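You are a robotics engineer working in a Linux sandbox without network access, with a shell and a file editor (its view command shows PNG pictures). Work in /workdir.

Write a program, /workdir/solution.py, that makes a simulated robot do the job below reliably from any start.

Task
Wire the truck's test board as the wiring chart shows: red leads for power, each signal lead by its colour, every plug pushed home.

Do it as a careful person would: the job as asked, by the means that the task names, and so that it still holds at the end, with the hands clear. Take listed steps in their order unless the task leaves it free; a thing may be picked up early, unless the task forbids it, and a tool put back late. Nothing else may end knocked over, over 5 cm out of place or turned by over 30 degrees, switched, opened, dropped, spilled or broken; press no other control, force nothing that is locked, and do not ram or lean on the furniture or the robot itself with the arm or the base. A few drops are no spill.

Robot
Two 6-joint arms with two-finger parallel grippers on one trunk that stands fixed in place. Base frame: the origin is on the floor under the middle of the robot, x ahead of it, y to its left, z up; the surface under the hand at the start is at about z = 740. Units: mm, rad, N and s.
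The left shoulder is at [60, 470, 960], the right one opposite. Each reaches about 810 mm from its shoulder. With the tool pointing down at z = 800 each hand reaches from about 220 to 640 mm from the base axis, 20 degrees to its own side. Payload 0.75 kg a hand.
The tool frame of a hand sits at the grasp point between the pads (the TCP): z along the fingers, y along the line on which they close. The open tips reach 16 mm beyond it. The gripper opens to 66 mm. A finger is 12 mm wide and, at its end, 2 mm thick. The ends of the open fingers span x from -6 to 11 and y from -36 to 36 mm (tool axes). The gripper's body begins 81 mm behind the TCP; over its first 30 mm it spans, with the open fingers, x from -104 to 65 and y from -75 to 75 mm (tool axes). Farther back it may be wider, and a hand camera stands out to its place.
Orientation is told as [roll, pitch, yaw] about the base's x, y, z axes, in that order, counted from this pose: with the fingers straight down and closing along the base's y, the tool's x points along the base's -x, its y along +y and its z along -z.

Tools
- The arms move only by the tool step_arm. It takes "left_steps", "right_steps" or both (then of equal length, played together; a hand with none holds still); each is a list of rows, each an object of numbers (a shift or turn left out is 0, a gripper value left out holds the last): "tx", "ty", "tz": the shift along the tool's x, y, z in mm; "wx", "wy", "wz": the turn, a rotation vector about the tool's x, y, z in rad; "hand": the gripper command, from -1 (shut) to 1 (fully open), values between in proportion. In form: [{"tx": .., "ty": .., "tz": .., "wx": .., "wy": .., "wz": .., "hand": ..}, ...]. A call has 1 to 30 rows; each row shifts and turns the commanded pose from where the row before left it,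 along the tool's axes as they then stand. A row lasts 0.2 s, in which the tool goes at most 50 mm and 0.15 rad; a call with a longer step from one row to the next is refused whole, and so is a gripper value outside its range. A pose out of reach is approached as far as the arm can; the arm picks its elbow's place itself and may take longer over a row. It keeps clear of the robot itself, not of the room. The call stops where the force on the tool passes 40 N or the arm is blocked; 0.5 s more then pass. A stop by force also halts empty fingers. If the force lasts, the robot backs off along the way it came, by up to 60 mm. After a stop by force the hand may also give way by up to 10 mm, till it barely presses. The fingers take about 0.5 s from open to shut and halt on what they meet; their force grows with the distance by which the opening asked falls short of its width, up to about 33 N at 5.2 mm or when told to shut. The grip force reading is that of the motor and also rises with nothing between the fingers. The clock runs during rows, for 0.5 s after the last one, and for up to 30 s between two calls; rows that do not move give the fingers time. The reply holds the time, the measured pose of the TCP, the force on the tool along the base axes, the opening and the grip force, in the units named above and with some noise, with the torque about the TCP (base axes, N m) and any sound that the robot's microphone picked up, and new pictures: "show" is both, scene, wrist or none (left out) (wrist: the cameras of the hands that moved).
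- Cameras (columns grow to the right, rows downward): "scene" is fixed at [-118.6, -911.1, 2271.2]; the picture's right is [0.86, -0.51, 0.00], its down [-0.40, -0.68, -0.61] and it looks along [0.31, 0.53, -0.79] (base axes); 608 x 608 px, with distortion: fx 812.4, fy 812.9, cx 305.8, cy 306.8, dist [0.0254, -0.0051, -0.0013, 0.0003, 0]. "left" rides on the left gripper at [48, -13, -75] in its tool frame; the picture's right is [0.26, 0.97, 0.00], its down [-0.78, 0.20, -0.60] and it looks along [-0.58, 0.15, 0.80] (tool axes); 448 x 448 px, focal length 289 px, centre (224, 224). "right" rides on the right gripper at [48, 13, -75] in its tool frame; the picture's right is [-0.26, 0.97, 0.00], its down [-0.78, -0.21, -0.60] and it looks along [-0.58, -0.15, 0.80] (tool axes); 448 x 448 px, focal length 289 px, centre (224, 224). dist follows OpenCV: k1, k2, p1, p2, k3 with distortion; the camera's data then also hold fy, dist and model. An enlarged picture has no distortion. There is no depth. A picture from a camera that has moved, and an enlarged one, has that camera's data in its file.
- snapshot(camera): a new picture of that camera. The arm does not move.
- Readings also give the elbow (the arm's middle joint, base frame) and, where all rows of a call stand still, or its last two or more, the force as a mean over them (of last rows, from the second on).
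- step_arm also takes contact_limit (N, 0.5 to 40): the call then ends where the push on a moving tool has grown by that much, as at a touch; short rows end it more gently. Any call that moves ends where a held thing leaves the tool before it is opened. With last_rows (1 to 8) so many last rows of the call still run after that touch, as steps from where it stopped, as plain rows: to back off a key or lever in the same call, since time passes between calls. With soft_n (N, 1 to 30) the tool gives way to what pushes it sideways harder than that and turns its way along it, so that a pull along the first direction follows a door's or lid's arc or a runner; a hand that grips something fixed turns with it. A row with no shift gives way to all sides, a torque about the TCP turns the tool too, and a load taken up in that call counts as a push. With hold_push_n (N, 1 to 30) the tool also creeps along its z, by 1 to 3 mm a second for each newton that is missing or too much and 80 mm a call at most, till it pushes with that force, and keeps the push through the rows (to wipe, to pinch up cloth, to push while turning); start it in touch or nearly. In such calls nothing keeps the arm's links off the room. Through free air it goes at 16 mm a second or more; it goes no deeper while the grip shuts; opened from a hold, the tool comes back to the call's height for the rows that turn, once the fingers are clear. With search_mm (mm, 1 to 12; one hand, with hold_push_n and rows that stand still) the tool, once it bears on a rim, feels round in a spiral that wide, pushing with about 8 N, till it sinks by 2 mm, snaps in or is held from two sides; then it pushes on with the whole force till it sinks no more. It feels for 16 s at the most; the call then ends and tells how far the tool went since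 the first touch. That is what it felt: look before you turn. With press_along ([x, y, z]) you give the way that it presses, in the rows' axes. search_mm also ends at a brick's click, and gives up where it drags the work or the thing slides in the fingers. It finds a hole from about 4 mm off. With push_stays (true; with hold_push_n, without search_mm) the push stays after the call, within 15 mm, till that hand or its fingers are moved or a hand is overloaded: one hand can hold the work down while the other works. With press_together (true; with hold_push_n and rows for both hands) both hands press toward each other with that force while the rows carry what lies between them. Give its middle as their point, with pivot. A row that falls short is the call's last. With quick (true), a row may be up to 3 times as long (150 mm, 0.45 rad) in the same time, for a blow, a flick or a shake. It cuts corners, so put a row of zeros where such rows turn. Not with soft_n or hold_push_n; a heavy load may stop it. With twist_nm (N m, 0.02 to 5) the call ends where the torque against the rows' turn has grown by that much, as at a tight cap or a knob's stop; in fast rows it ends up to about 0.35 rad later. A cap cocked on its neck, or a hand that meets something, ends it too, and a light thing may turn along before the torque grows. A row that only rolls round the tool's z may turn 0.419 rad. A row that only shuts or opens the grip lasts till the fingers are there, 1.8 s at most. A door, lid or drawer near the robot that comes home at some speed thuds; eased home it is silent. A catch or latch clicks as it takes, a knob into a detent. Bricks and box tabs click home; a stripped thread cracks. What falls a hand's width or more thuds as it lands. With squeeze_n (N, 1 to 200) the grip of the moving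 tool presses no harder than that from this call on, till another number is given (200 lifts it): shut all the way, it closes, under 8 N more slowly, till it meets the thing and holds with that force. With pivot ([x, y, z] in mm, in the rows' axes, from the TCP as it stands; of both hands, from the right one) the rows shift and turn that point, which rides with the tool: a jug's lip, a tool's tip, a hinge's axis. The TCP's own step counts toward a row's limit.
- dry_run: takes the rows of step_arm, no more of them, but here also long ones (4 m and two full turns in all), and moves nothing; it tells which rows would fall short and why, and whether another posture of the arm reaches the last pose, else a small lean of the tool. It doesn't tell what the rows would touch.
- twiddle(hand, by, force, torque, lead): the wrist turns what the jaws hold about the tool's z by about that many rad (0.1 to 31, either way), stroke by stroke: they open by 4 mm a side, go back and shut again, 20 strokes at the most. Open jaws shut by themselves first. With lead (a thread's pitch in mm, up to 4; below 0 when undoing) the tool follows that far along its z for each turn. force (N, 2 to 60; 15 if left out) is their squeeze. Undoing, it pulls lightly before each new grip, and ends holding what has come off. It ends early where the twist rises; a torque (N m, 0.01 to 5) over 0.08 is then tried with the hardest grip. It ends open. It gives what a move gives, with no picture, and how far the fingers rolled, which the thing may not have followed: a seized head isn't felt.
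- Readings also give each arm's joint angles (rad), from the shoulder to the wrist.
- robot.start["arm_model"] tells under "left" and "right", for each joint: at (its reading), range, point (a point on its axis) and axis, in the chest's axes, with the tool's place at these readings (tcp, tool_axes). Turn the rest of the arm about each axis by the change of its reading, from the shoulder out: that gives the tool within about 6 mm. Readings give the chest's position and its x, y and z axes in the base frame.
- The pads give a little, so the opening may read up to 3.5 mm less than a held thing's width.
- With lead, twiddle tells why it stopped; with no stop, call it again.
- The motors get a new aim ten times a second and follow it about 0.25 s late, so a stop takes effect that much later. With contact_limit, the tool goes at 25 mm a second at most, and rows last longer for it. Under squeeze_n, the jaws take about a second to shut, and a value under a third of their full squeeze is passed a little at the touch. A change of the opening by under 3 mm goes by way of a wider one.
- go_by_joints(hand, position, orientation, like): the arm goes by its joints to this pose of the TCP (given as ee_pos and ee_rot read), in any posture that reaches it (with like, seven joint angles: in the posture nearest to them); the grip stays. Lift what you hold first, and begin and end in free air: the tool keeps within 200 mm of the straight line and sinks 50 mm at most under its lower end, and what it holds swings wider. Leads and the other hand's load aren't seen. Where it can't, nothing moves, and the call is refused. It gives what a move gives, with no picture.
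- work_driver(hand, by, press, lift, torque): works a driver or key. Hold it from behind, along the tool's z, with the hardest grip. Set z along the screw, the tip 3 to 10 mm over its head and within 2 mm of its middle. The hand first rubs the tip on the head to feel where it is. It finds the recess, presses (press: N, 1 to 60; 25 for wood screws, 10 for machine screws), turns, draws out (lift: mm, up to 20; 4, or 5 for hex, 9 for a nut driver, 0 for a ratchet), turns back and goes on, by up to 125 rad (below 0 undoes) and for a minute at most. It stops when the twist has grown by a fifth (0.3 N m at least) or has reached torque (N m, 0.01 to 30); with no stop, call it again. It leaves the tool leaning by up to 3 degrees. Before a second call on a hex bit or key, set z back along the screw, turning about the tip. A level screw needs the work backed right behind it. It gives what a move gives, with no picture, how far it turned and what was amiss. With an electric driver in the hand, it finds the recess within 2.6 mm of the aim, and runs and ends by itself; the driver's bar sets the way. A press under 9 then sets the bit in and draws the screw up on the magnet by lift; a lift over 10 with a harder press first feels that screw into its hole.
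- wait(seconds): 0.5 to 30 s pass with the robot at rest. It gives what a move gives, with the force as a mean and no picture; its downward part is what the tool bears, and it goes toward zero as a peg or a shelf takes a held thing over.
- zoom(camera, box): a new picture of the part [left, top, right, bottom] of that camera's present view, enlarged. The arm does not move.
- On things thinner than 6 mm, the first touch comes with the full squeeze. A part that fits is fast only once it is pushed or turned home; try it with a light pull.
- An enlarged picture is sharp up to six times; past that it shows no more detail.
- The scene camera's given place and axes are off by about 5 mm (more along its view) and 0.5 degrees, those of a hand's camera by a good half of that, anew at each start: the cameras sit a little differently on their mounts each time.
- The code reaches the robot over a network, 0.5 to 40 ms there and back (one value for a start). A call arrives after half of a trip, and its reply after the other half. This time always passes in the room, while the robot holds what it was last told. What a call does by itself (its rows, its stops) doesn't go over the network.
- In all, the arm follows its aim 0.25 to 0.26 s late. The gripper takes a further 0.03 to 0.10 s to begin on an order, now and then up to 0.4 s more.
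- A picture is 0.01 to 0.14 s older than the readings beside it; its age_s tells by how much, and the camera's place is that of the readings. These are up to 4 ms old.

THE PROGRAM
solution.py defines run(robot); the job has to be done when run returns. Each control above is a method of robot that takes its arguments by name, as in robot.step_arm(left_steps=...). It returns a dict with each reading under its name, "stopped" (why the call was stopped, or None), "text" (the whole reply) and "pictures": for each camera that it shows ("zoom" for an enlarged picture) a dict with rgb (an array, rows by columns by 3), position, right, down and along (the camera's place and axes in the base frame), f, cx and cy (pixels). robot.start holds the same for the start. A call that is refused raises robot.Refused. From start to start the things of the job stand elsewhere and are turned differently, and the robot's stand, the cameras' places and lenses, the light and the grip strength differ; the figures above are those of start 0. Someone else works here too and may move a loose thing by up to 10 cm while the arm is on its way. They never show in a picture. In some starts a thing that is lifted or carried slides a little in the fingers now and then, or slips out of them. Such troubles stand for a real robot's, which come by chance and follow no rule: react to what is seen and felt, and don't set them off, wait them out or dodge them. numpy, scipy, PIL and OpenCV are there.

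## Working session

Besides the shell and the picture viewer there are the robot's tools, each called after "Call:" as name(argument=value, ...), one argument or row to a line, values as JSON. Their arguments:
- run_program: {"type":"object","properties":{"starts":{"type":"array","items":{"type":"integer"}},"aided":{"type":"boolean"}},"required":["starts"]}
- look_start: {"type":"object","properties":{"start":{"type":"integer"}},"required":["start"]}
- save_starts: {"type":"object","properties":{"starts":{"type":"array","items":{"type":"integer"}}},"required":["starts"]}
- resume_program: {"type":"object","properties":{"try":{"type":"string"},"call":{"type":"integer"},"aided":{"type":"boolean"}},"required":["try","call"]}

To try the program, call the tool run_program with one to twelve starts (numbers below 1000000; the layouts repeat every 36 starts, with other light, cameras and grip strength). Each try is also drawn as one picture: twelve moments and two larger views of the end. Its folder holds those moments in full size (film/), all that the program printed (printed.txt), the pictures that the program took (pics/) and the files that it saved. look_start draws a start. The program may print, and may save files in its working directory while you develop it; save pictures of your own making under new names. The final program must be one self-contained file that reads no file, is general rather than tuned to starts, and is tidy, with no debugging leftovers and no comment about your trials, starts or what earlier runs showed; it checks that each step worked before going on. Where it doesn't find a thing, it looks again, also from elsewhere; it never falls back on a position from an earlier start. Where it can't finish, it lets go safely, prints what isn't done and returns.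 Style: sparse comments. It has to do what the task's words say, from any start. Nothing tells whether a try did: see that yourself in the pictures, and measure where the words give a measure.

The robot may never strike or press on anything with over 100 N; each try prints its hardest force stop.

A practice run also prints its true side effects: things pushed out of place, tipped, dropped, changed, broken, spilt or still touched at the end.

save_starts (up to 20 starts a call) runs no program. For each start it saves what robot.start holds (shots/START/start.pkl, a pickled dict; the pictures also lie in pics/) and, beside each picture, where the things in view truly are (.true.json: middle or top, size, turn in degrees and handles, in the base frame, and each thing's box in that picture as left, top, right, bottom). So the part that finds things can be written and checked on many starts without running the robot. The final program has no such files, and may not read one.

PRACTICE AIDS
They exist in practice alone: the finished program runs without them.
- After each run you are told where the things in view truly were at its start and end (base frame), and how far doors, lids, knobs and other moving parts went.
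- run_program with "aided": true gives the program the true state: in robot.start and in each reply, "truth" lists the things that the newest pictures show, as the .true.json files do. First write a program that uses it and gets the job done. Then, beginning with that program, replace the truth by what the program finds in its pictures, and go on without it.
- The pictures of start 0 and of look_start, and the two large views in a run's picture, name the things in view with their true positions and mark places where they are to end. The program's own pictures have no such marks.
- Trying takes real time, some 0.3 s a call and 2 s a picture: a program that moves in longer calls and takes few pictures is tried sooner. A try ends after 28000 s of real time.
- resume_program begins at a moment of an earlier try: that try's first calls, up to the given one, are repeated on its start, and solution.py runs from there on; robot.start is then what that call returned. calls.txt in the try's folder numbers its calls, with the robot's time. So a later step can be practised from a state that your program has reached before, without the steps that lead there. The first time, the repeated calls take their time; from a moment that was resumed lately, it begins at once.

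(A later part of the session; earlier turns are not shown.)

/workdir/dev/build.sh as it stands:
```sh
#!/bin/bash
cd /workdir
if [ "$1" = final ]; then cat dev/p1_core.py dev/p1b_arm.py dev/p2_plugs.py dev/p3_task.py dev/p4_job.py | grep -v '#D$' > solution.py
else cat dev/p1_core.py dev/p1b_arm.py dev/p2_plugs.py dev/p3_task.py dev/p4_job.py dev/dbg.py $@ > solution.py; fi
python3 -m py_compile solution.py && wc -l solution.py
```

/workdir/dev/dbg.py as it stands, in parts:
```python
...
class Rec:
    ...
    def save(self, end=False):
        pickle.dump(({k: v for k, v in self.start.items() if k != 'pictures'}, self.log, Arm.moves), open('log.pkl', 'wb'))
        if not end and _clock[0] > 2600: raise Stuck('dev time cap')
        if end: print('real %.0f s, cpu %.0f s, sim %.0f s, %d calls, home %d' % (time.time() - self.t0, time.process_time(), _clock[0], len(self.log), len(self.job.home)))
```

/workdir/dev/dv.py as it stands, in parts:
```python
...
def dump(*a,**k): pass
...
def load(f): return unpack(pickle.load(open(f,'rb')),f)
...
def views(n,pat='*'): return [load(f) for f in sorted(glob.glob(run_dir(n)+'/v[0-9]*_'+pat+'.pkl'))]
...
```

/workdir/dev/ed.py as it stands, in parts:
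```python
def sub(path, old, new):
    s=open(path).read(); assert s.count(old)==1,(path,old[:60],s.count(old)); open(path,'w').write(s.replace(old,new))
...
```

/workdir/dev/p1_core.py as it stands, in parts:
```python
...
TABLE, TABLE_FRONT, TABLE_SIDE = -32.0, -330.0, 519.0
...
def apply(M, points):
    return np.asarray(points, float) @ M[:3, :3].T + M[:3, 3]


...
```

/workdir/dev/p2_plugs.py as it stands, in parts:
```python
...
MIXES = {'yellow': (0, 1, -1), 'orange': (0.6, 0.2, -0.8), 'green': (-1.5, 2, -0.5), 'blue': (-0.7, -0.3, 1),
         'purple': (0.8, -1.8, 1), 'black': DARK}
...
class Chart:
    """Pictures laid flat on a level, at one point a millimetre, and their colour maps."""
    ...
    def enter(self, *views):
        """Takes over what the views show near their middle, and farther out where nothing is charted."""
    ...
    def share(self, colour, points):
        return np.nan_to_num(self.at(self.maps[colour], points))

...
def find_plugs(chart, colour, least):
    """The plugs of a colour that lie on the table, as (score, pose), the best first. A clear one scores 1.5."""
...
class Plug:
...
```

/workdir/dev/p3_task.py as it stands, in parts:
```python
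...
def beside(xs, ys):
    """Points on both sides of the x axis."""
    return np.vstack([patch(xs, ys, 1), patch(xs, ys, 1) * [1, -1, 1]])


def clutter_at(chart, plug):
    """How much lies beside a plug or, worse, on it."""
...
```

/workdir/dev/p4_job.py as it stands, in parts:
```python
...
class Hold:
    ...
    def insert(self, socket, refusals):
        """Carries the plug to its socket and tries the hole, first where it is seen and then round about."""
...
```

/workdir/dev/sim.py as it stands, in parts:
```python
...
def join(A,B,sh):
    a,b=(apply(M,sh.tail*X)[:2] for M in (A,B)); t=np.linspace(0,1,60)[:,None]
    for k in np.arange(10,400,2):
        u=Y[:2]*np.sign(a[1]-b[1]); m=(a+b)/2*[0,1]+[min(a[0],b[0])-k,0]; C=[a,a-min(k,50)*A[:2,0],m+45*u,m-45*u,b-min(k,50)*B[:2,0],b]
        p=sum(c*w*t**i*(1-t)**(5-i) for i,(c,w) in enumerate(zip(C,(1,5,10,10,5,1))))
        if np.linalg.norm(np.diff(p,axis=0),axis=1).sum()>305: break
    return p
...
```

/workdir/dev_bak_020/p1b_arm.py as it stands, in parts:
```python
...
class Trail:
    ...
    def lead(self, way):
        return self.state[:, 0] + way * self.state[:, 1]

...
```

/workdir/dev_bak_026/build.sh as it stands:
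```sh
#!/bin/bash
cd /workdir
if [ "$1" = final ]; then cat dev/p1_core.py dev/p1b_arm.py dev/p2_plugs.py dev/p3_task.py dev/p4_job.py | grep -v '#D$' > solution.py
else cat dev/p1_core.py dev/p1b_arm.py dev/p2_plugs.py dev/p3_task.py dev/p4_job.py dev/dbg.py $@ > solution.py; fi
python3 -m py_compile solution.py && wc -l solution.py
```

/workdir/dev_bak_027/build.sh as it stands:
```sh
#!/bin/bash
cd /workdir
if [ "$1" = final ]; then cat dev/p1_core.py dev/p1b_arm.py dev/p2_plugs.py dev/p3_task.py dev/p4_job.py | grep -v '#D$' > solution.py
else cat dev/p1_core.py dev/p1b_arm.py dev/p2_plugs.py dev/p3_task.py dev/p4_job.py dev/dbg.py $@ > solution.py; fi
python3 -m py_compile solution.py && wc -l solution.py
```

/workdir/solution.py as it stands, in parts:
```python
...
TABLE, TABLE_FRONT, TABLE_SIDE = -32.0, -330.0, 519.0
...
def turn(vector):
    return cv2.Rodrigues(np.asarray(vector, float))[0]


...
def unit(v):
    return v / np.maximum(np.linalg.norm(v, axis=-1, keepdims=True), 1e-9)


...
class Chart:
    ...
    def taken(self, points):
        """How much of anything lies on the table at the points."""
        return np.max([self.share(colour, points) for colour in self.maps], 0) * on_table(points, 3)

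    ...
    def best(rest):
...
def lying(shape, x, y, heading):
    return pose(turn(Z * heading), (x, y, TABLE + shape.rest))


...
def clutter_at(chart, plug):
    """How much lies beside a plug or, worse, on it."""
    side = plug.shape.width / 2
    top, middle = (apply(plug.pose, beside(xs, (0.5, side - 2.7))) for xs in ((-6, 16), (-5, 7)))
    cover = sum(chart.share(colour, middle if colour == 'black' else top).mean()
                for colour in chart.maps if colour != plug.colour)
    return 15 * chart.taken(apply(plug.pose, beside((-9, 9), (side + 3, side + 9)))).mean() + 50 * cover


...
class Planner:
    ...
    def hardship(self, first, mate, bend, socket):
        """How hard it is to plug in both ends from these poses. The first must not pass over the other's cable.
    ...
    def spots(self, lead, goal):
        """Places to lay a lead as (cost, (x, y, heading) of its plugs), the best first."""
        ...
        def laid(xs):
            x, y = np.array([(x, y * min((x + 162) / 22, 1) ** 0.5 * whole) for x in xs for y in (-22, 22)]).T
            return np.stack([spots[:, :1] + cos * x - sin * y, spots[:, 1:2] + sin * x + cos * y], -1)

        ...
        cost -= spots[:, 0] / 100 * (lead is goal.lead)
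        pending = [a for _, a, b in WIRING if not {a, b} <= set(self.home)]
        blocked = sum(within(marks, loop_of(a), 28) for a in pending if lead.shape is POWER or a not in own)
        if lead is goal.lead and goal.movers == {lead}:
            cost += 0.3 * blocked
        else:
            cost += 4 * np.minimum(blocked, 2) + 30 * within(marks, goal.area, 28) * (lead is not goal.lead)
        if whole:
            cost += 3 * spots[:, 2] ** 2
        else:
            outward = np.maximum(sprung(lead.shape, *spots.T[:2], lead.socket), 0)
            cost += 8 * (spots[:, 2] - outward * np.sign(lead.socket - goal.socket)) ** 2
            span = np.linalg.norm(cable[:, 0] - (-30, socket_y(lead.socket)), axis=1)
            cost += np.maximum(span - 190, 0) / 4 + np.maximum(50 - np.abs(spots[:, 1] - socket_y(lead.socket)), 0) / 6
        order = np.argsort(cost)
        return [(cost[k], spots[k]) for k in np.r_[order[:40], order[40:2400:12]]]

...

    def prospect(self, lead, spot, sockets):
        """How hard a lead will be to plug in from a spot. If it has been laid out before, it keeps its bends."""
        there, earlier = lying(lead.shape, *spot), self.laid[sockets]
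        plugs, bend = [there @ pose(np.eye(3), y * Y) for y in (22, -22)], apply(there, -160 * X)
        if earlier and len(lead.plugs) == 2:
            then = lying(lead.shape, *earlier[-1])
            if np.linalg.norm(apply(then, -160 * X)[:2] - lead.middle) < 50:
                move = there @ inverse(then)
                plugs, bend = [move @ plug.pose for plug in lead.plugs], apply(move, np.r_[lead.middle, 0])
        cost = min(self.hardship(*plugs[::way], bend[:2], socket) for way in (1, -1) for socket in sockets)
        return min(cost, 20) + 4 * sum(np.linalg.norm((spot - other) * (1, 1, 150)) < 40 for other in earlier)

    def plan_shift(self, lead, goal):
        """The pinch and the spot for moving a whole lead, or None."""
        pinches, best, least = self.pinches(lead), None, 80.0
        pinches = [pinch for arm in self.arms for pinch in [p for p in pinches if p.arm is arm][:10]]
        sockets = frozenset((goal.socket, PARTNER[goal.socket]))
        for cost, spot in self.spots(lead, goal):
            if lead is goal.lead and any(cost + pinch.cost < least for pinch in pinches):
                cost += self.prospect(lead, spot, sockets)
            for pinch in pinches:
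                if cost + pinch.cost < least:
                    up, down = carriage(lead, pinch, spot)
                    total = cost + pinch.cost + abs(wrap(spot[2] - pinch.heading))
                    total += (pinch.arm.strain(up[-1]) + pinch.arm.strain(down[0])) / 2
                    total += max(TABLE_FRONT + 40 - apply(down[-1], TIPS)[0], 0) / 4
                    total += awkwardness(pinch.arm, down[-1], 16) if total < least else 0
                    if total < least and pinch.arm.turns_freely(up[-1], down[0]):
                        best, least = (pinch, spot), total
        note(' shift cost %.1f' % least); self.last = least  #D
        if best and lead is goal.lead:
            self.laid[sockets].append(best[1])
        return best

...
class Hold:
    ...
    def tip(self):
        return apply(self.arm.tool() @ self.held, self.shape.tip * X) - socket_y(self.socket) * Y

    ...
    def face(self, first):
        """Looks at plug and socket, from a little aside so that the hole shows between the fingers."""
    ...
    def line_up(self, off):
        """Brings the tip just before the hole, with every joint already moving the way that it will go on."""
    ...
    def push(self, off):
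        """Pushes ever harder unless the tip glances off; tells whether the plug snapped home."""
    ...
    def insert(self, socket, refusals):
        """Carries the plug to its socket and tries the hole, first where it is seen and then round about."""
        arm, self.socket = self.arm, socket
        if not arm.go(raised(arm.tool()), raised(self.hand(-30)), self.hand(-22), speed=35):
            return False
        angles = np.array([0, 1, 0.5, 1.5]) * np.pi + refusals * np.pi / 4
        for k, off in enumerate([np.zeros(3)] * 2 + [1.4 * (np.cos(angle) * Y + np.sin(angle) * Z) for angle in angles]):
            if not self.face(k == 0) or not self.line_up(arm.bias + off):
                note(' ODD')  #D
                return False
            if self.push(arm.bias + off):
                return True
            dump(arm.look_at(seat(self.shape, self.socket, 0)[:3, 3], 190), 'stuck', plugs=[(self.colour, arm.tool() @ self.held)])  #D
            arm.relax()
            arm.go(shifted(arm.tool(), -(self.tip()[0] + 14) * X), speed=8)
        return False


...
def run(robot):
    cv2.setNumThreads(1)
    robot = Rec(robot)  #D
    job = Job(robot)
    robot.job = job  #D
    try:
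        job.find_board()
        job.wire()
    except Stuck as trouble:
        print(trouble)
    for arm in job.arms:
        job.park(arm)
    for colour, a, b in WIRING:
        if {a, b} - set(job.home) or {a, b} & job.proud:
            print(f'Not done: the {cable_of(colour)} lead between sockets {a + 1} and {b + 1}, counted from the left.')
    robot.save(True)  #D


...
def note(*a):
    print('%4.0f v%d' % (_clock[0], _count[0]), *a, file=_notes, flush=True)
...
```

```bash
cd /workdir; awk '($1>=416 && $1<=487) || ($1>=1030 && $1<=1118)' runs/027_start24/notes.txt | grep -v "height\|survey\|  sight" | cut -c1-150 | head -120
```

```text
 416 v71 leads yel(-163,248|11|1.5/0,1.5/2) ora(-86,-211|27|1.5/0,1.4/0) gre(-148,-95|15|1.5/4,1.5/2) blu(-76,-76|15|1.5/0,1.5/0) pur(-52,-356|13|1.5/
 416 v71 goal yellow 2 5.2 [] trouble 4.9
 416 v71 PLAN yellow 2 [-146.  238.] -30 deg cost 1.2 left lean 10 [-0. -0. -0.] twist -0.0
 423 v72  hover [-145.1  239.   -29.1] [  1.7  -0.3 -32.7]
 425 v73  close 0.90 [-145.7  239.2  -28.2] [  0.1  -0.3 -33. ]
 427 v73  down [ 0.1 -0.4  1.1] [-3.7  3.   6.5]
 429 v74  held 0.92 [-0.8 -0.1 12.2] [ 0.4 -0.1 -2.3] [ 0.1 -0.3  1.3] 15.0
 434 v75  held 0.92 [-0.8 -0.2 12. ] [ 0.1 -0.  -0.1] [0.3 0.1 0. ] 15.0
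 434 v75  front [-13.9  -6.6  -4.8] crowd 0.0
 437 v75  pre [-2.4 -0.  -0.2]
 438 v75  try 0 [ 2.3 -1.3  1.5] [-3.2  0.8  0.9] 
 439 v75  push 5 [ 2.7 -1.6  1.4] [-12.2   1.    0.1] 
 440 v75  push 9 [ 2.8 -1.9  1.4] [-19.1   2.9   0.3] 
 441 v75  push 12 [ 2.9 -2.1  1.5] [-23.8   2.4  -0.5] 
 442 v75  push 15 [ 3.  -2.3  1.6] [-27.4   3.2  -0.3] 
 443 v75  push 18 [ 3.1 -2.5  1.4] [-31.    3.4   0.4] 
 444 v75  push 21 [ 4.2 -2.9  2. ] [-33.6   4.4   0.8] 
 448 v77  held 0.93 [ 0.5 -0.  12.2] [1.3 0.2 0.2] [-0.7 -0.  -1.2] 14.8
 448 v77  front [-14.1  -4.5   0.4] crowd 0.0
 450 v77  pre [-3.3  0.3 -0.5]
 451 v77  try 0 [ 2.7 -1.1  1.8] [-3.   1.3  0.7] 
 452 v77  push 5 [ 3.  -0.7  1.6] [-14.7   3.1   3.7] 
 453 v77  push 9 [ 3.2 -0.7  1.4] [-22.9   3.3   2.6] 
 454 v77  push 12 [ 3.3 -0.6  1.3] [-26.4   4.    0.8] 
 455 v77  push 15 [ 3.5 -0.6  1.3] [-33.    5.5   1.3] 
 456 v77  push 18 [ 3.8 -0.7  1.2] [-33.7   5.7   0.5] 
 457 v77  push 21 [ 7.1 -0.9  1.8] [-33.7   4.5   0.3] 
 461 v79  held 0.93 [ 3.8  0.1 12.3] [3.2 0.1 0.1] [-0.4  0.2 -0.3] 14.8
 461 v79  front [-15.   -5.5  -1.1] crowd 2.3
 464 v79  pre [-2.6 -0.3  0.6]
 465 v79  try 0 [1.7 1.6 1.3] [-2.4  0.5  0.5] 
 466 v79  push 5 [3.2 1.3 1.5] [-14.1   2.2   1.1] 
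 467 v79  push 9 [3.4 1.  1.2] [-21.2   3.1   3.5] 
 468 v79  push 12 [3.4 0.6 1.1] [-24.    2.8   0. ] 
 469 v79  push 15 [3.7 0.3 1.1] [-28.9   3.1   0.9] 
 470 v79  push 18 [ 3.8 -0.2  1.1] [-34.3   4.2   1.7] 
 471 v79  push 21 [ 5.7 -0.5  1.7] [-34.6   4.6  -0.3] 
 475 v81  held 0.91 [ 6.   0.1 12.1] [ 2.2 -0.  -0.3] [-0.1  0.5 -0. ] 14.8
 475 v81  front [-15.4  -6.2  -0.2] crowd inf
 475 v81  ODD
 487 v83 leads yel(-193,190|11|1.5/3,1.5/0) ora(-86,-211|27|1.5/0,1.4/0) gre(-148,-95|15|1.5/4,1.5/2) blu(-76,-76|15|1.5/0,1.5/0) pur(-52,-356|13|1.5/
 487 v83 goal orange 19 21.9 ['purple', 'black'] trouble 0.9
 487 v83  shift cost 4.8
 487 v83 PLAN shift black [-173.6 -229.6] for orange 19 2 ('right', 174) to [-110.  -150.     0.3]
1030 v164 leads yel(-173,299|13|1.5/0,1.5/1) pur(-169,-486|20|1.5/1,1.5/0)
1030 v164 goal yellow 2 6.3 [] trouble 3.2
1030 v164 PLAN yellow 2 [-156.  288.] -30 deg cost 1.7 left lean 5 [-0. -0. -0.] twist -0.0
1034 v165  hover [-156.7  288.   -29.1] [  1.8  -2.2 -35.8]
1036 v166  close 0.96 [-157.5  287.8  -28.9] [  0.3  -0.6 -36. ]
1038 v166  down [0.1 0.3 0.8] [-3.6  2.9  5.8]
1041 v167  held 0.93 [-4.3 -0.2 11.4] [-0.7 -0.2 -2.2] [ 0.  -1.1  1.9] 15.0
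1046 v168  held 0.93 [-4.2 -0.2 11.3] [ 0.1 -0.  -0.1] [-0.2  0.   0.1] 15.0
1046 v168  front [-13.2  -4.1  -4.2] crowd 0.0
1048 v168  pre [-3.3 -0.1 -0.2]
1049 v168  try 0 [ 1.4 -0.9  1.4] [-3.   1.1  0.8] 
1050 v168  push 5 [ 2.7 -1.1  1.4] [-10.2   2.5   0.3] 
1051 v168  push 9 [ 3.1 -1.6  1.1] [-20.5   2.9   1. ] 
1052 v168  push 12 [ 3.3 -1.9  1. ] [-22.7   2.7   1. ] 
1053 v168  push 15 [ 3.4 -1.9  1.1] [-29.7   3.4  -0.5] 
1054 v168  push 18 [ 4.2 -2.   2.2] [-31.9   3.8  -2.3] 
1055 v168  push 21 [ 6.6 -2.1  2.7] [-35.5   5.6  -1.3] 
1059 v170  held 0.92 [-0.9  0.  11.5] [3.3 0.2 0.2] [-0.3  2.1 -2.1] 14.8
1059 v170  front [-16.6  -3.9  -1.7] crowd 0.0
1062 v170  pre [-3.1 -0.5  1.1]
1065 v170  pre [-3.3 -0.4 -0.3]
1066 v170  try 0 [ 1.9 -0.3  1.6] [-2.6  1.2 -0.3] 
1066 v170  push 5 [ 2.7 -0.1  1.7] [-10.8   1.5  -0.2] 
1067 v170  push 9 [ 3.  -0.2  1.6] [-19.3   2.2   1. ] 
1068 v170  push 12 [ 3.2 -0.4  1.5] [-25.8   3.2   1. ] 
1069 v170  push 15 [ 3.2 -0.9  1.3] [-31.8   3.8   2.6] 
1070 v170  push 18 [ 3.3 -1.   1.2] [-36.5   3.9   0.1] 
1071 v170  push 21 [ 5.  -1.1  1.6] [-36.4   4.8  -1.5] 
1075 v172  held 0.93 [ 1.2  0.  11.7] [2.1 0.  0.2] [ 0.   0.1 -0.3] 14.8
1075 v172  front [-14.1  -4.9  -0.1] crowd 1.0
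1078 v172  pre [-3.   0.2 -0.4]
1079 v172  try 0 [2.7 0.7 1.9] [-3.7  1.4  0.2] 
1080 v172  push 5 [3.2 0.5 1.4] [-14.8   2.2   2.5] 
1081 v172  push 9 [3.2 0.2 1. ] [-19.1   1.9   0. ] 
1082 v172  push 12 [3.3 0.  1. ] [-23.1   3.2   0.2] 
1083 v172  push 15 [ 3.4 -0.2  1.1] [-26.9   1.8   0.5] 
1084 v172  push 18 [ 3.6 -0.5  1.6] [-32.1   3.2  -0.3] 
1085 v172  push 21 [ 5.7 -0.9  3.2] [-36.5   4.7  -1.3] 
1089 v174  held 0.93 [ 3.4  0.1 11.9] [2.2 0.  0.3] [-0.1  3.1 -0.1] 14.8
1089 v174  front [-14.8  -4.8  -1.5] crowd 2.3
1092 v174  pre [-3.1 -1.8  0.4]
1094 v174  pre [-1.9  0.4 -0.4]
1095 v174  try 0 [ 1.  -0.6  0.3] [-2.2  1.5  1. ] 
1096 v174  push 5 [ 3.1 -0.6  1.7] [-8.6  1.1  0. ] 
1097 v174  push 9 [ 3.5 -0.7  1.1] [-22.2   3.2   3.5] 
1098 v174  push 12 [ 3.7 -1.   0.7] [-24.8   2.9   1. ] 
1099 v174  push 15 [ 3.8 -1.1  0.7] [-28.6   4.3   1.4] 
1100 v174  push 18 [ 4.5 -1.2  0.6] [-32.3   4.9  -1.2] 
1101 v174  push 21 [ 5.8 -1.1  0.9] [-35.9   4.6  -3.1] 
1105 v176  held 0.93 [ 5.8  0.1 11.8] [ 2.4 -0.  -0.1] [-0.3 -0.6  0.1] 14.8
1105 v176  front [-15.8  -4.8  -0.8] crowd inf
1105 v176  ODD
1118 v178 leads yel(-201,220|13|1.5/0,1.5/0) pur(-169,-486|20|1.5/1,1.5/0)
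1118 v178 goal yellow 4 15.8 [] trouble 9.8
1118 v178 PLAN yellow 4 [-186.  206.] -40 deg cost 1.7 left lean 10 [-0. -0. -0.] twist -0.0
```

```bash
cd /workdir; cat dev/dv.py | head -50; python3 dev/dv.py 27:24 75,76,78,80,168,169,171,173,175
```

```text
import sys,glob; sys.path.insert(0,'/workdir/dev')
from u import pickle,save
def note(*a,**k): pass
def dump(*a,**k): pass
for _f in sorted(glob.glob('/workdir/dev/p[0-9]*.py')): exec(compile(open(_f).read(),_f,'exec'))
np.set_printoptions(precision=2,suppress=True,linewidth=200)
def unpack(d,f):
    v=View.__new__(View); v.__dict__.update(d); v.even=None; v.file=f
    if 'png' in d: v.rgb=cv2.imdecode(d['png'],1)
    v.develop(v.rgb,d.get('blur',0.))
    v.free=np.unpackbits(d['bits']).reshape(SIZE,SIZE)>0 if 'bits' in d else v.finger_mask()==0
    v.all=[v]+[unpack(m,f) for m in d.get('more',[])]
    return v
def load(f): return unpack(pickle.load(open(f,'rb')),f)
def run_dir(n):
    n,_,s=str(n).partition(':'); return sorted(glob.glob('/workdir/runs/%03d_start%s'%(int(n),s or '*')))[0]
def views(n,pat='*'): return [load(f) for f in sorted(glob.glob(run_dir(n)+'/v[0-9]*_'+pat+'.pkl'))]
def draw(v,board=True,plugs=None,fingers=True,gain=1):
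    im=np.clip(v.rgb*gain,0,255).astype(np.uint8)
    if board:
        for a,b in zip(v.project(EDGE_AT-EDGE_HALF),v.project(EDGE_AT+EDGE_HALF)):
            if abs(a).max()<2000: cv2.line(im,tuple((a*16).astype(int)),tuple((b*16).astype(int)),(255,0,255),1,cv2.LINE_AA,4)
    if fingers:
        c,_=cv2.findContours((~v.free).astype(np.uint8),cv2.RETR_LIST,cv2.CHAIN_APPROX_NONE); cv2.drawContours(im,c,-1,(0,120,120),1)
    for col,M in (plugs if plugs is not None else getattr(v,'plugs',[])):
        for s in shape_of(col).solids: cv2.polylines(im,[cv2.convexHull(np.clip(v.project(apply(M,s))*16,-1e6,1e6).astype(np.int32))],True,(255,255,255),1,cv2.LINE_AA,4)
    im=np.ascontiguousarray(im[::-1,::-1])
    cv2.putText(im,v.file.split('/')[-1][1:-4],(3,14),0,.55,(255,255,0),1,cv2.LINE_AA)
    return im
def topdown(v,x=(50,-340),half=350,y=None,step=1.):
    y=v.cam[1,3] if y is None else y
    g=np.stack(np.meshgrid(np.arange(x[0],x[1],-step),np.arange(y+half,y-half,-step),[TABLE+2],indexing='ij'),-1)[:,:,0]
    im=np.zeros(g.shape,np.float32)
    for w in v.all:
        e=sample(w.masked(w.balanced()*215),w.project(g)); im=np.where(np.isfinite(e),e,im)
    im=np.clip(im,0,255).astype(np.uint8)
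    def px(P):
        P=v.on_level(v.project(np.asarray(P,float)),TABLE+2); return np.stack([(y+half-P[...,1])/step,(x[0]-P[...,0])/step],-1)
    cv2.putText(im,v.file.split('/')[-2][4:]+' '+v.file.split('/')[-1][1:-4],(3,im.shape[0]-6),0,.5,(255,255,0),1,cv2.LINE_AA)
    return im,px
def sheet(ims,cols=4,name='m',size=None):
    if size: ims=[cv2.resize(i,(size,size*i.shape[0]//i.shape[1]),interpolation=cv2.INTER_AREA) for i in ims]
    ims=list(ims)+[ims[0]*0]*(-len(ims)%cols); save(name,np.vstack([np.hstack(ims[i:i+cols]) for i in range(0,len(ims),cols)]))
def select(run,spec):
    fs=sorted(glob.glob(run_dir(run)+'/v[0-9]*.pkl')); sel=[]
    for a in spec.split(','):
        if a[0].isdigit():
            lo,_,hi=a.partition('-'); sel+=[f for f in fs if int(lo)<=int(f.split('/')[-1][1:5])<=int(hi or lo)]
        else: sel+=[f for f in fs if a in f.split('/')[-1]]
    return sel
```

View /workdir/out/m.png

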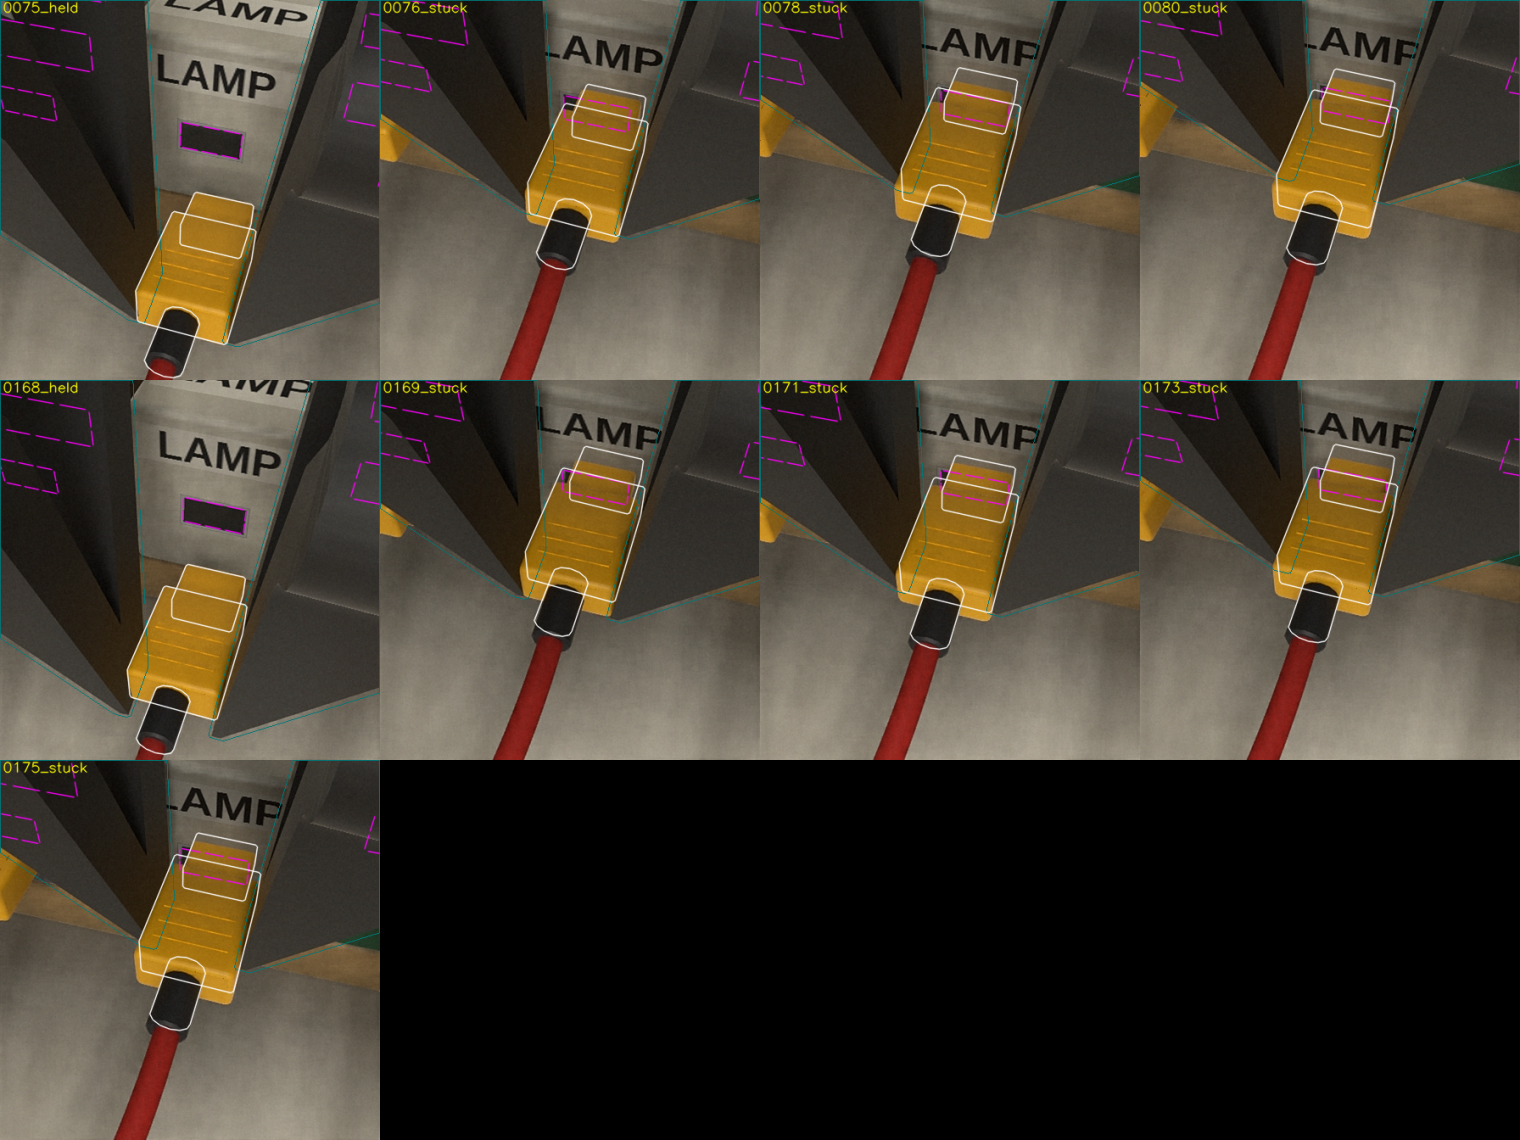

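```bash
cd /workdir; cat > dev/w12.py <<'E'
import sys,glob,re,numpy as np
np.set_printoptions(precision=2,suppress=True,linewidth=200)
def vec(l,k=0): return np.array(re.findall(r'\[([^\]]*)\]',l)[k].split(),float)
rows=[]
for f in sorted(sum([glob.glob('/workdir/runs/%s_*/notes.txt'%r) for r in sys.argv[1:]],[])):
    cur=None
    for l in open(f):
        if ' PLAN ' in l:
            m=re.search(r'PLAN (\w+) (\d+) .* (left|right) lean (\d+)',l)
            cur=dict(f=f.split('/')[-2],col=m[1],k=int(m[2]),arm=m[3],lean=int(m[4]),tries=[]) if m else None
            if cur: rows.append(cur)
        elif cur and ' pre ' in l: pre=vec(l)
        elif cur and ' try 0' in l: cur['tries'].append(dict(pre=pre,at=vec(l),ok=False))
        elif cur and ' firm ' in l and cur['tries']: cur['tries'][-1]['ok']=True
for pw in (True,False):
    R=[r for r in rows if (r['col']=='yellow')==pw and r['tries']]
    print('power' if pw else 'signal',len(R),'first ok',np.mean([r['tries'][0]['ok'] for r in R]))
    for lean in sorted({r['lean'] for r in R}):
        S=[r for r in R if r['lean']==lean]
        d=np.array([(r['tries'][0]['at']-r['tries'][0]['pre'])*[1,1 if r['arm']=='left' else -1,1] for r in S])
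        print('  lean',lean,len(S),'ok %.2f'%np.mean([r['tries'][0]['ok'] for r in S]),'drift',d.mean(0),d.std(0))
    at=np.array([r['tries'][0]['at']*[1,1 if r['arm']=='left' else -1,1] for r in R]); ok=np.array([r['tries'][0]['ok'] for r in R])
    for j,n in ((1,'y'),(2,'z')):
        print('  ',n,' '.join('%.1f:%d/%d'%(b,ok[m].sum(),m.sum()) for b in np.arange(-2.5,2.6,0.5) for m in [np.abs(at[:,j]-b)<=0.25] if m.sum()))
    a=np.array([[r['tries'][0]['at'],r['tries'][1]['at']] for r in R if len(r['tries'])>1])
    print('  repeat',len(a),[np.corrcoef(a[:,0,j],a[:,1,j])[0,1].round(2) for j in (1,2)],[np.polyfit(a[:,0,j],a[:,1,j],1)[0].round(2) for j in (1,2)],'second ok',np.mean([r['tries'][1]['ok'] for r in R if len(r['tries'])>1]))
E
ls runs | sed 's/_.*//' | uniq | tr '\n' ' '; python3 dev/w12.py 022 023 024 025 026 027
```

```text
003 004 005 006 007 008 009 010 011 012 013 014 015 016 017 018 019 020 021 022 023 024 025 026 027 power 339 first ok 0.9351032448377581
  lean 5 12 ok 0.92 drift [ 3.51 -0.79  0.64] [0.89 0.79 0.69]
  lean 10 15 ok 0.93 drift [ 3.26 -0.58  0.17] [1.03 0.74 0.81]
  lean 15 61 ok 0.95 drift [ 3.18 -0.78  0.33] [0.8  0.88 0.5 ]
  lean 20 66 ok 0.97 drift [ 3.22 -0.68  0.34] [0.96 0.77 0.74]
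  lean 25 45 ok 0.93 drift [ 2.77 -1.2   0.25] [0.98 0.78 0.72]
  lean 30 98 ok 0.95 drift [ 2.88 -1.19  0.63] [0.86 0.94 0.78]
  lean 35 7 ok 0.86 drift [ 2.41 -1.74  0.49] [0.86 0.73 1.76]
  lean 40 6 ok 0.83 drift [ 2.43 -1.58 -0.12] [0.52 0.53 1.72]
  lean 45 22 ok 0.91 drift [ 2.48 -1.25  0.2 ] [0.9  1.13 0.63]
  lean 50 7 ok 0.57 drift [ 2.96 -2.26  2.3 ] [1.11 1.6  2.37]
   y -2.5:23/25 -2.0:34/38 -1.5:62/68 -1.0:69/75 -0.5:68/69 0.0:36/37 0.5:12/12 1.0:3/3 1.5:2/2
   z -2.5:0/1 -1.5:1/3 -1.0:8/9 -0.5:19/22 0.0:83/85 0.5:157/161 1.0:36/37 1.5:10/13 2.0:3/3
  repeat 21 [np.float64(0.87), np.float64(0.39)] [np.float64(0.73), np.float64(0.16)] second ok 0.7142857142857143
signal 327 first ok 0.9357798165137615
  lean 5 11 ok 0.91 drift [ 4.34  0.07 -0.23] [0.85 0.48 0.66]
  lean 10 23 ok 0.91 drift [ 3.99  0.17 -0.06] [0.89 0.78 1.1 ]
  lean 15 93 ok 0.95 drift [ 4.4   0.27 -0.51] [0.96 0.89 0.81]
  lean 20 67 ok 0.96 drift [ 4.4   0.14 -0.47] [0.79 0.86 1.02]
  lean 25 54 ok 0.93 drift [ 4.67  0.12 -0.11] [0.98 0.91 0.94]
  lean 30 53 ok 0.92 drift [ 4.34  0.17 -0.33] [0.91 1.15 1.21]
  lean 35 17 ok 0.88 drift [ 3.98 -0.06  0.32] [0.68 1.38 1.35]
  lean 40 8 ok 1.00 drift [ 4.46  0.4  -0.41] [0.79 0.45 1.51]
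  lean 45 1 ok 1.00 drift [5.3 1.  0.8] [0. 0. 0.]
   y -2.0:1/2 -1.5:6/8 -1.0:18/22 -0.5:51/57 0.0:90/93 0.5:90/92 1.0:30/31 1.5:16/16 2.0:4/4
   z -2.0:7/7 -1.5:36/38 -1.0:51/52 -0.5:98/102 0.0:73/73 0.5:27/31 1.0:10/16 1.5:3/3 2.0:1/2 2.5:0/1
  repeat 20 [np.float64(0.65), np.float64(0.28)] [np.float64(0.39), np.float64(0.2)] second ok 0.5
```

```bash
cd /workdir; cat > dev/w13.py <<'E'
import sys; sys.argv=sys.argv[:1]+sys.argv[1:]
exec(open('/workdir/dev/dv.py').read().split("if __name__")[0])
out=[]
for run in sys.argv[1:]:
  for v in views(run,'survey'):
    ch=Chart((-170,v.cam[1,3]),(210,220),TABLE+5).enter(*v.all)
    for col in MIXES:
        for score,M in find_plugs(ch,col,1.1):
            if M[0,3]>-35: continue
            p=Plug(col,M); side=p.shape.width/2
            pts=apply(M,beside((-9,9),(side-1.5,side+3)))
            sh={c:ch.share(c,pts).mean() for c in ch.maps if c!=col}
            crop=np.clip(np.nan_to_num(ch.at(ch.even,apply(M,np.stack(np.meshgrid(np.arange(35,-35,-.5),np.arange(35,-35,-.5),[0],indexing='ij'),-1)[:,:,0])))*215,0,255).astype(np.uint8)
            out.append((col,clutter_at(ch,p),sh,crop,run+v.file[-16:-11]))
pickle.dump(out,open('/workdir/out/w13.pkl','wb'))
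for col in MIXES:
    S=[o for o in out if o[0]==col and o[1]<1]
    print(col,len(S),{c:np.percentile([o[2][c] for o in S],[50,95]).round(2).tolist() for c in S[0][2] if np.percentile([o[2][c] for o in S],95)>.005})
E
tail -8 dev/dv.py; time python3 dev/w13.py 27:28 27:21 27:24 27:12
```

```text
            v=load(f); im,px=topdown(v)
            for col,M in ([] if raw else getattr(v,'plugs',[])): cv2.arrowedLine(im,*[tuple(p) for p in px(apply(M,[[0,0,0],[28,0,0]])).astype(int).tolist()],(0,255,255),1,cv2.LINE_AA)
            for A,B in ([] if raw else getattr(v,'pairs',[])): cv2.line(im,*[tuple(p) for p in px([A[:3,3],B[:3,3]]).astype(int).tolist()],(255,0,255),1,cv2.LINE_AA)
            ims.append(im)
        sheet(ims,min(len(ims),2 if len(ims)<=4 else 3 if len(ims)<=12 else 4),size=None if len(ims)<=4 else 500 if len(ims)<=12 else 400)
    else:
        ims=[draw(load(f),not raw,[] if raw else None,not raw,1.25) for f in sel]
        sheet(ims,min(len(ims),4 if len(ims)<=12 else 6),size=None if len(ims)<=4 else 380 if len(ims)<=12 else 280)
yellow 268 {}
orange 54 {}
green 82 {'black': [0.0, 0.03]}
blue 61 {'black': [0.0, 0.01]}
purple 48 {'black': [0.0, 0.01]}
black 59 {}
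real	0m34.581s
user	0m33.202s
sys	0m2.681s
```

```bash
cd /workdir; cat > dev/w14.py <<'E'
import pickle,sys,numpy as np,cv2
sys.path.insert(0,'/workdir/dev'); from u import save
out=pickle.load(open('/workdir/out/w13.pkl','rb'))
S=sorted([o for o in out if sum(o[2].values())>0.04],key=lambda o:-sum(o[2].values()))
print(len(S),len(out)); ims=[];last=None
for o in S[::max(1,len(S)//40)][:40]:
    im=o[3].copy(); cv2.putText(im,'%.0f %.2f'%(o[1],sum(o[2].values())),(2,12),0,.45,(0,0,255),1); cv2.putText(im,o[4],(2,136),0,.4,(0,0,0),1); ims.append(im)
ims+=[ims[0]*0]*(-len(ims)%10); save('m',np.vstack([np.hstack(ims[i:i+10]) for i in range(0,len(ims),10)]))
E
python3 dev/w14.py
```

```text
45 643
```

View /workdir/out/m.png

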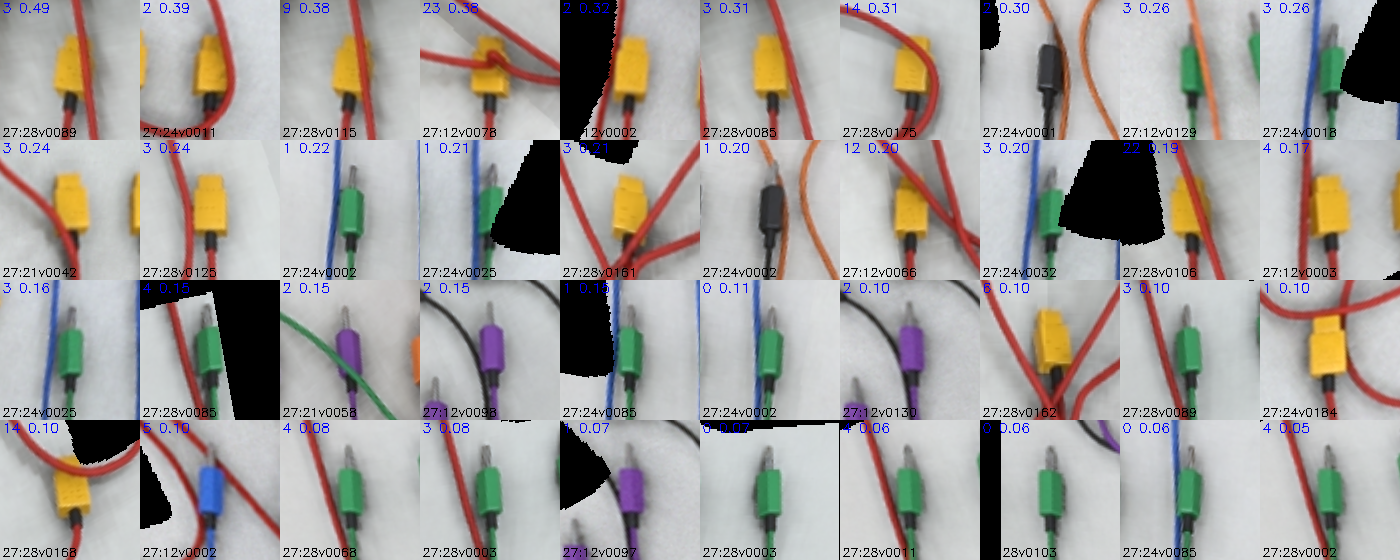

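```bash
cd /workdir; cat dev/ed.py; cat > /tmp/e1.py <<'E'
import sys; sys.path.insert(0,'/workdir/dev')
from ed import *
sub(T,'''    """How much lies beside a plug or, worse, on it."""
    side = plug.shape.width / 2
    top, middle = (apply(plug.pose, beside(xs, (0.5, side - 2.7))) for xs in ((-6, 16), (-5, 7)))
    cover = sum(chart.share(colour, middle if colour == 'black' else top).mean()
                for colour in chart.maps if colour != plug.colour)
    return 15 * chart.taken(apply(plug.pose, beside((-9, 9), (side + 3, side + 9)))).mean() + 50 * cover
''','''    """How much lies beside a plug or, worse, against or on it."""
    side, others = plug.shape.width / 2, [colour for colour in chart.maps if colour != plug.colour]
    top, middle = (apply(plug.pose, beside(xs, (0.5, side - 2.7))) for xs in ((-6, 16), (-5, 7)))
    flanks, near = (apply(plug.pose, beside((-9, 9), side + np.array(ys))) for ys in ((-1.5, 3), (3, 9)))
    cover = sum(chart.share(colour, middle if colour == 'black' else top).mean() for colour in others)
    touch = sum(chart.share(colour, flanks).mean() for colour in others)
    return 15 * chart.taken(near).mean() + 20 * touch + 50 * cover
''')
sub(T,'''            cost += 3 * spots[:, 2] ** 2
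''','''            cost += 3 * spots[:, 2] ** 2 + np.maximum(TABLE_FRONT + 100 - spots[:, 0] + 70 * abs(sin[:, 0]), 0) / 12
''')
sub(T,'''    def prospect(self, lead, spot, sockets):''','''    def prospect(self, lead, spot, sockets, earlier):''')
sub(T,'''        there, earlier = lying(lead.shape, *spot), self.laid[sockets]
''','''        there = lying(lead.shape, *spot)
''')
sub(T,'''        cost = min(self.hardship(*plugs[::way], bend[:2], socket) for way in (1, -1) for socket in sockets)
        return min(cost, 20) + 4 * sum(np.linalg.norm((spot - other) * (1, 1, 150)) < 40 for other in earlier)
''','''        return min(20, *[self.hardship(*plugs[::way], bend[:2], socket) for way in (1, -1) for socket in sockets])
''')
sub(T,'''        for cost, spot in self.spots(lead, goal):
            if lead is goal.lead and any(cost + pinch.cost < least for pinch in pinches):
                cost += self.prospect(lead, spot, sockets)
''','''        earlier, wide = (self.laid[sockets], 40) if lead is goal.lead else (self.laid[lead.colour, len(self.home)], 70)
        for cost, spot in self.spots(lead, goal):
            cost += 4 * sum(np.linalg.norm((spot - other) * (1, 1, 150)) < wide for other in earlier)
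            if lead is goal.lead and any(cost + pinch.cost < least for pinch in pinches):
                cost += self.prospect(lead, spot, sockets, earlier)
''')
sub(T,'''        if best and lead is goal.lead:
            self.laid[sockets].append(best[1])
''','''        if best:
            earlier.append(best[1])
''')
sub(J,'''        """Carries the plug to its socket and tries the hole, first where it is seen and then round about."""
''','''        """Carries the plug to its socket and tries the hole where it is seen, then round about.

        The search begins against the way that the tip has strayed.
        """
''')
sub(J,'''        angles = np.array([0, 1, 0.5, 1.5]) * np.pi + refusals * np.pi / 4
        for k, off in enumerate([np.zeros(3)] * 2 + [1.4 * (np.cos(angle) * Y + np.sin(angle) * Z) for angle in angles]):
            if not self.face(k == 0) or not self.line_up(arm.bias + off):
                note(' ODD')  #D
                return False
            if self.push(arm.bias + off):
                return True
''','''        stray = np.zeros(3)
        for k, quarters in enumerate((0, 0, 0, 1, -1, 2)):
            off = arm.bias - 1.4 * (k > 1) * turn(X * (quarters + refusals % 2 / 2) * np.pi / 2) @ unit(stray)
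            if not self.face(k == 0) or not self.line_up(off):
                note(' ODD')  #D
                return False
            if self.push(off):
                return True
            stray += (self.tip() - off) * (0, 1, 1) * (k < 2)
''')
sub(J,'''    except Stuck as trouble:''','''    except (Stuck, robot.Refused) as trouble:''')
E
python3 /tmp/e1.py; dev/build.sh final; awk 'length>120{print FILENAME":"FNR": "length": "$0}' solution.py; python3 -m pyflakes solution.py 2>&1 | head
```

```text
def sub(path, old, new):
    s=open(path).read(); assert s.count(old)==1,(path,old[:60],s.count(old)); open(path,'w').write(s.replace(old,new))
def between(path, a, b, new):
    s=open(path).read(); assert s.count(a)==1,(path,a,s.count(a)); i=s.index(a); j=s.index(b,i) if b else len(s); open(path,'w').write(s[:i]+new+s[j:])
C,A,P,T,J,D=('/workdir/dev/'+n+'.py' for n in ('p1_core','p1b_arm','p2_plugs','p3_task','p4_job','dbg'))
1935 solution.py
solution.py:835: 122:     return np.array([(x, y, 0) for x in np.arange(xs[0], xs[1] + 0.1, step) for y in np.arange(ys[0], ys[1] + 0.1, step)])
solution.py:1295: 122:         """The ways to hold a plug while it goes into a socket, the best first. A slant toward the shoulder adds reach."""
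solution.py:1303: 122:                     cost = 2 * arm.strain(hand) + crowding(hand, shape.width) + arm.strain(raised(shifted(hand, -35 * X)))
solution.py:1523: 123:         M, share = seek_plug(view, self.colour, tool @ self.held, (1.5, 0.5, 1.5, 0.15, 0.08, 0.02), (5, 0, 4, 0, 0.25, 0))
solution.py:1538: 125:             if not arm.go(self.hand(-17, off), self.hand(-12, off), speed=12, exact=True) or not self.shape.fills(arm.width):
solution.py:1889: 125:         lead = min(goal.movers, key=lambda lead: (len(lead.riders & goal.movers), lead is goal.lead, lead.line[:, 0].mean()))
python3.13: No module named pyflakes
```

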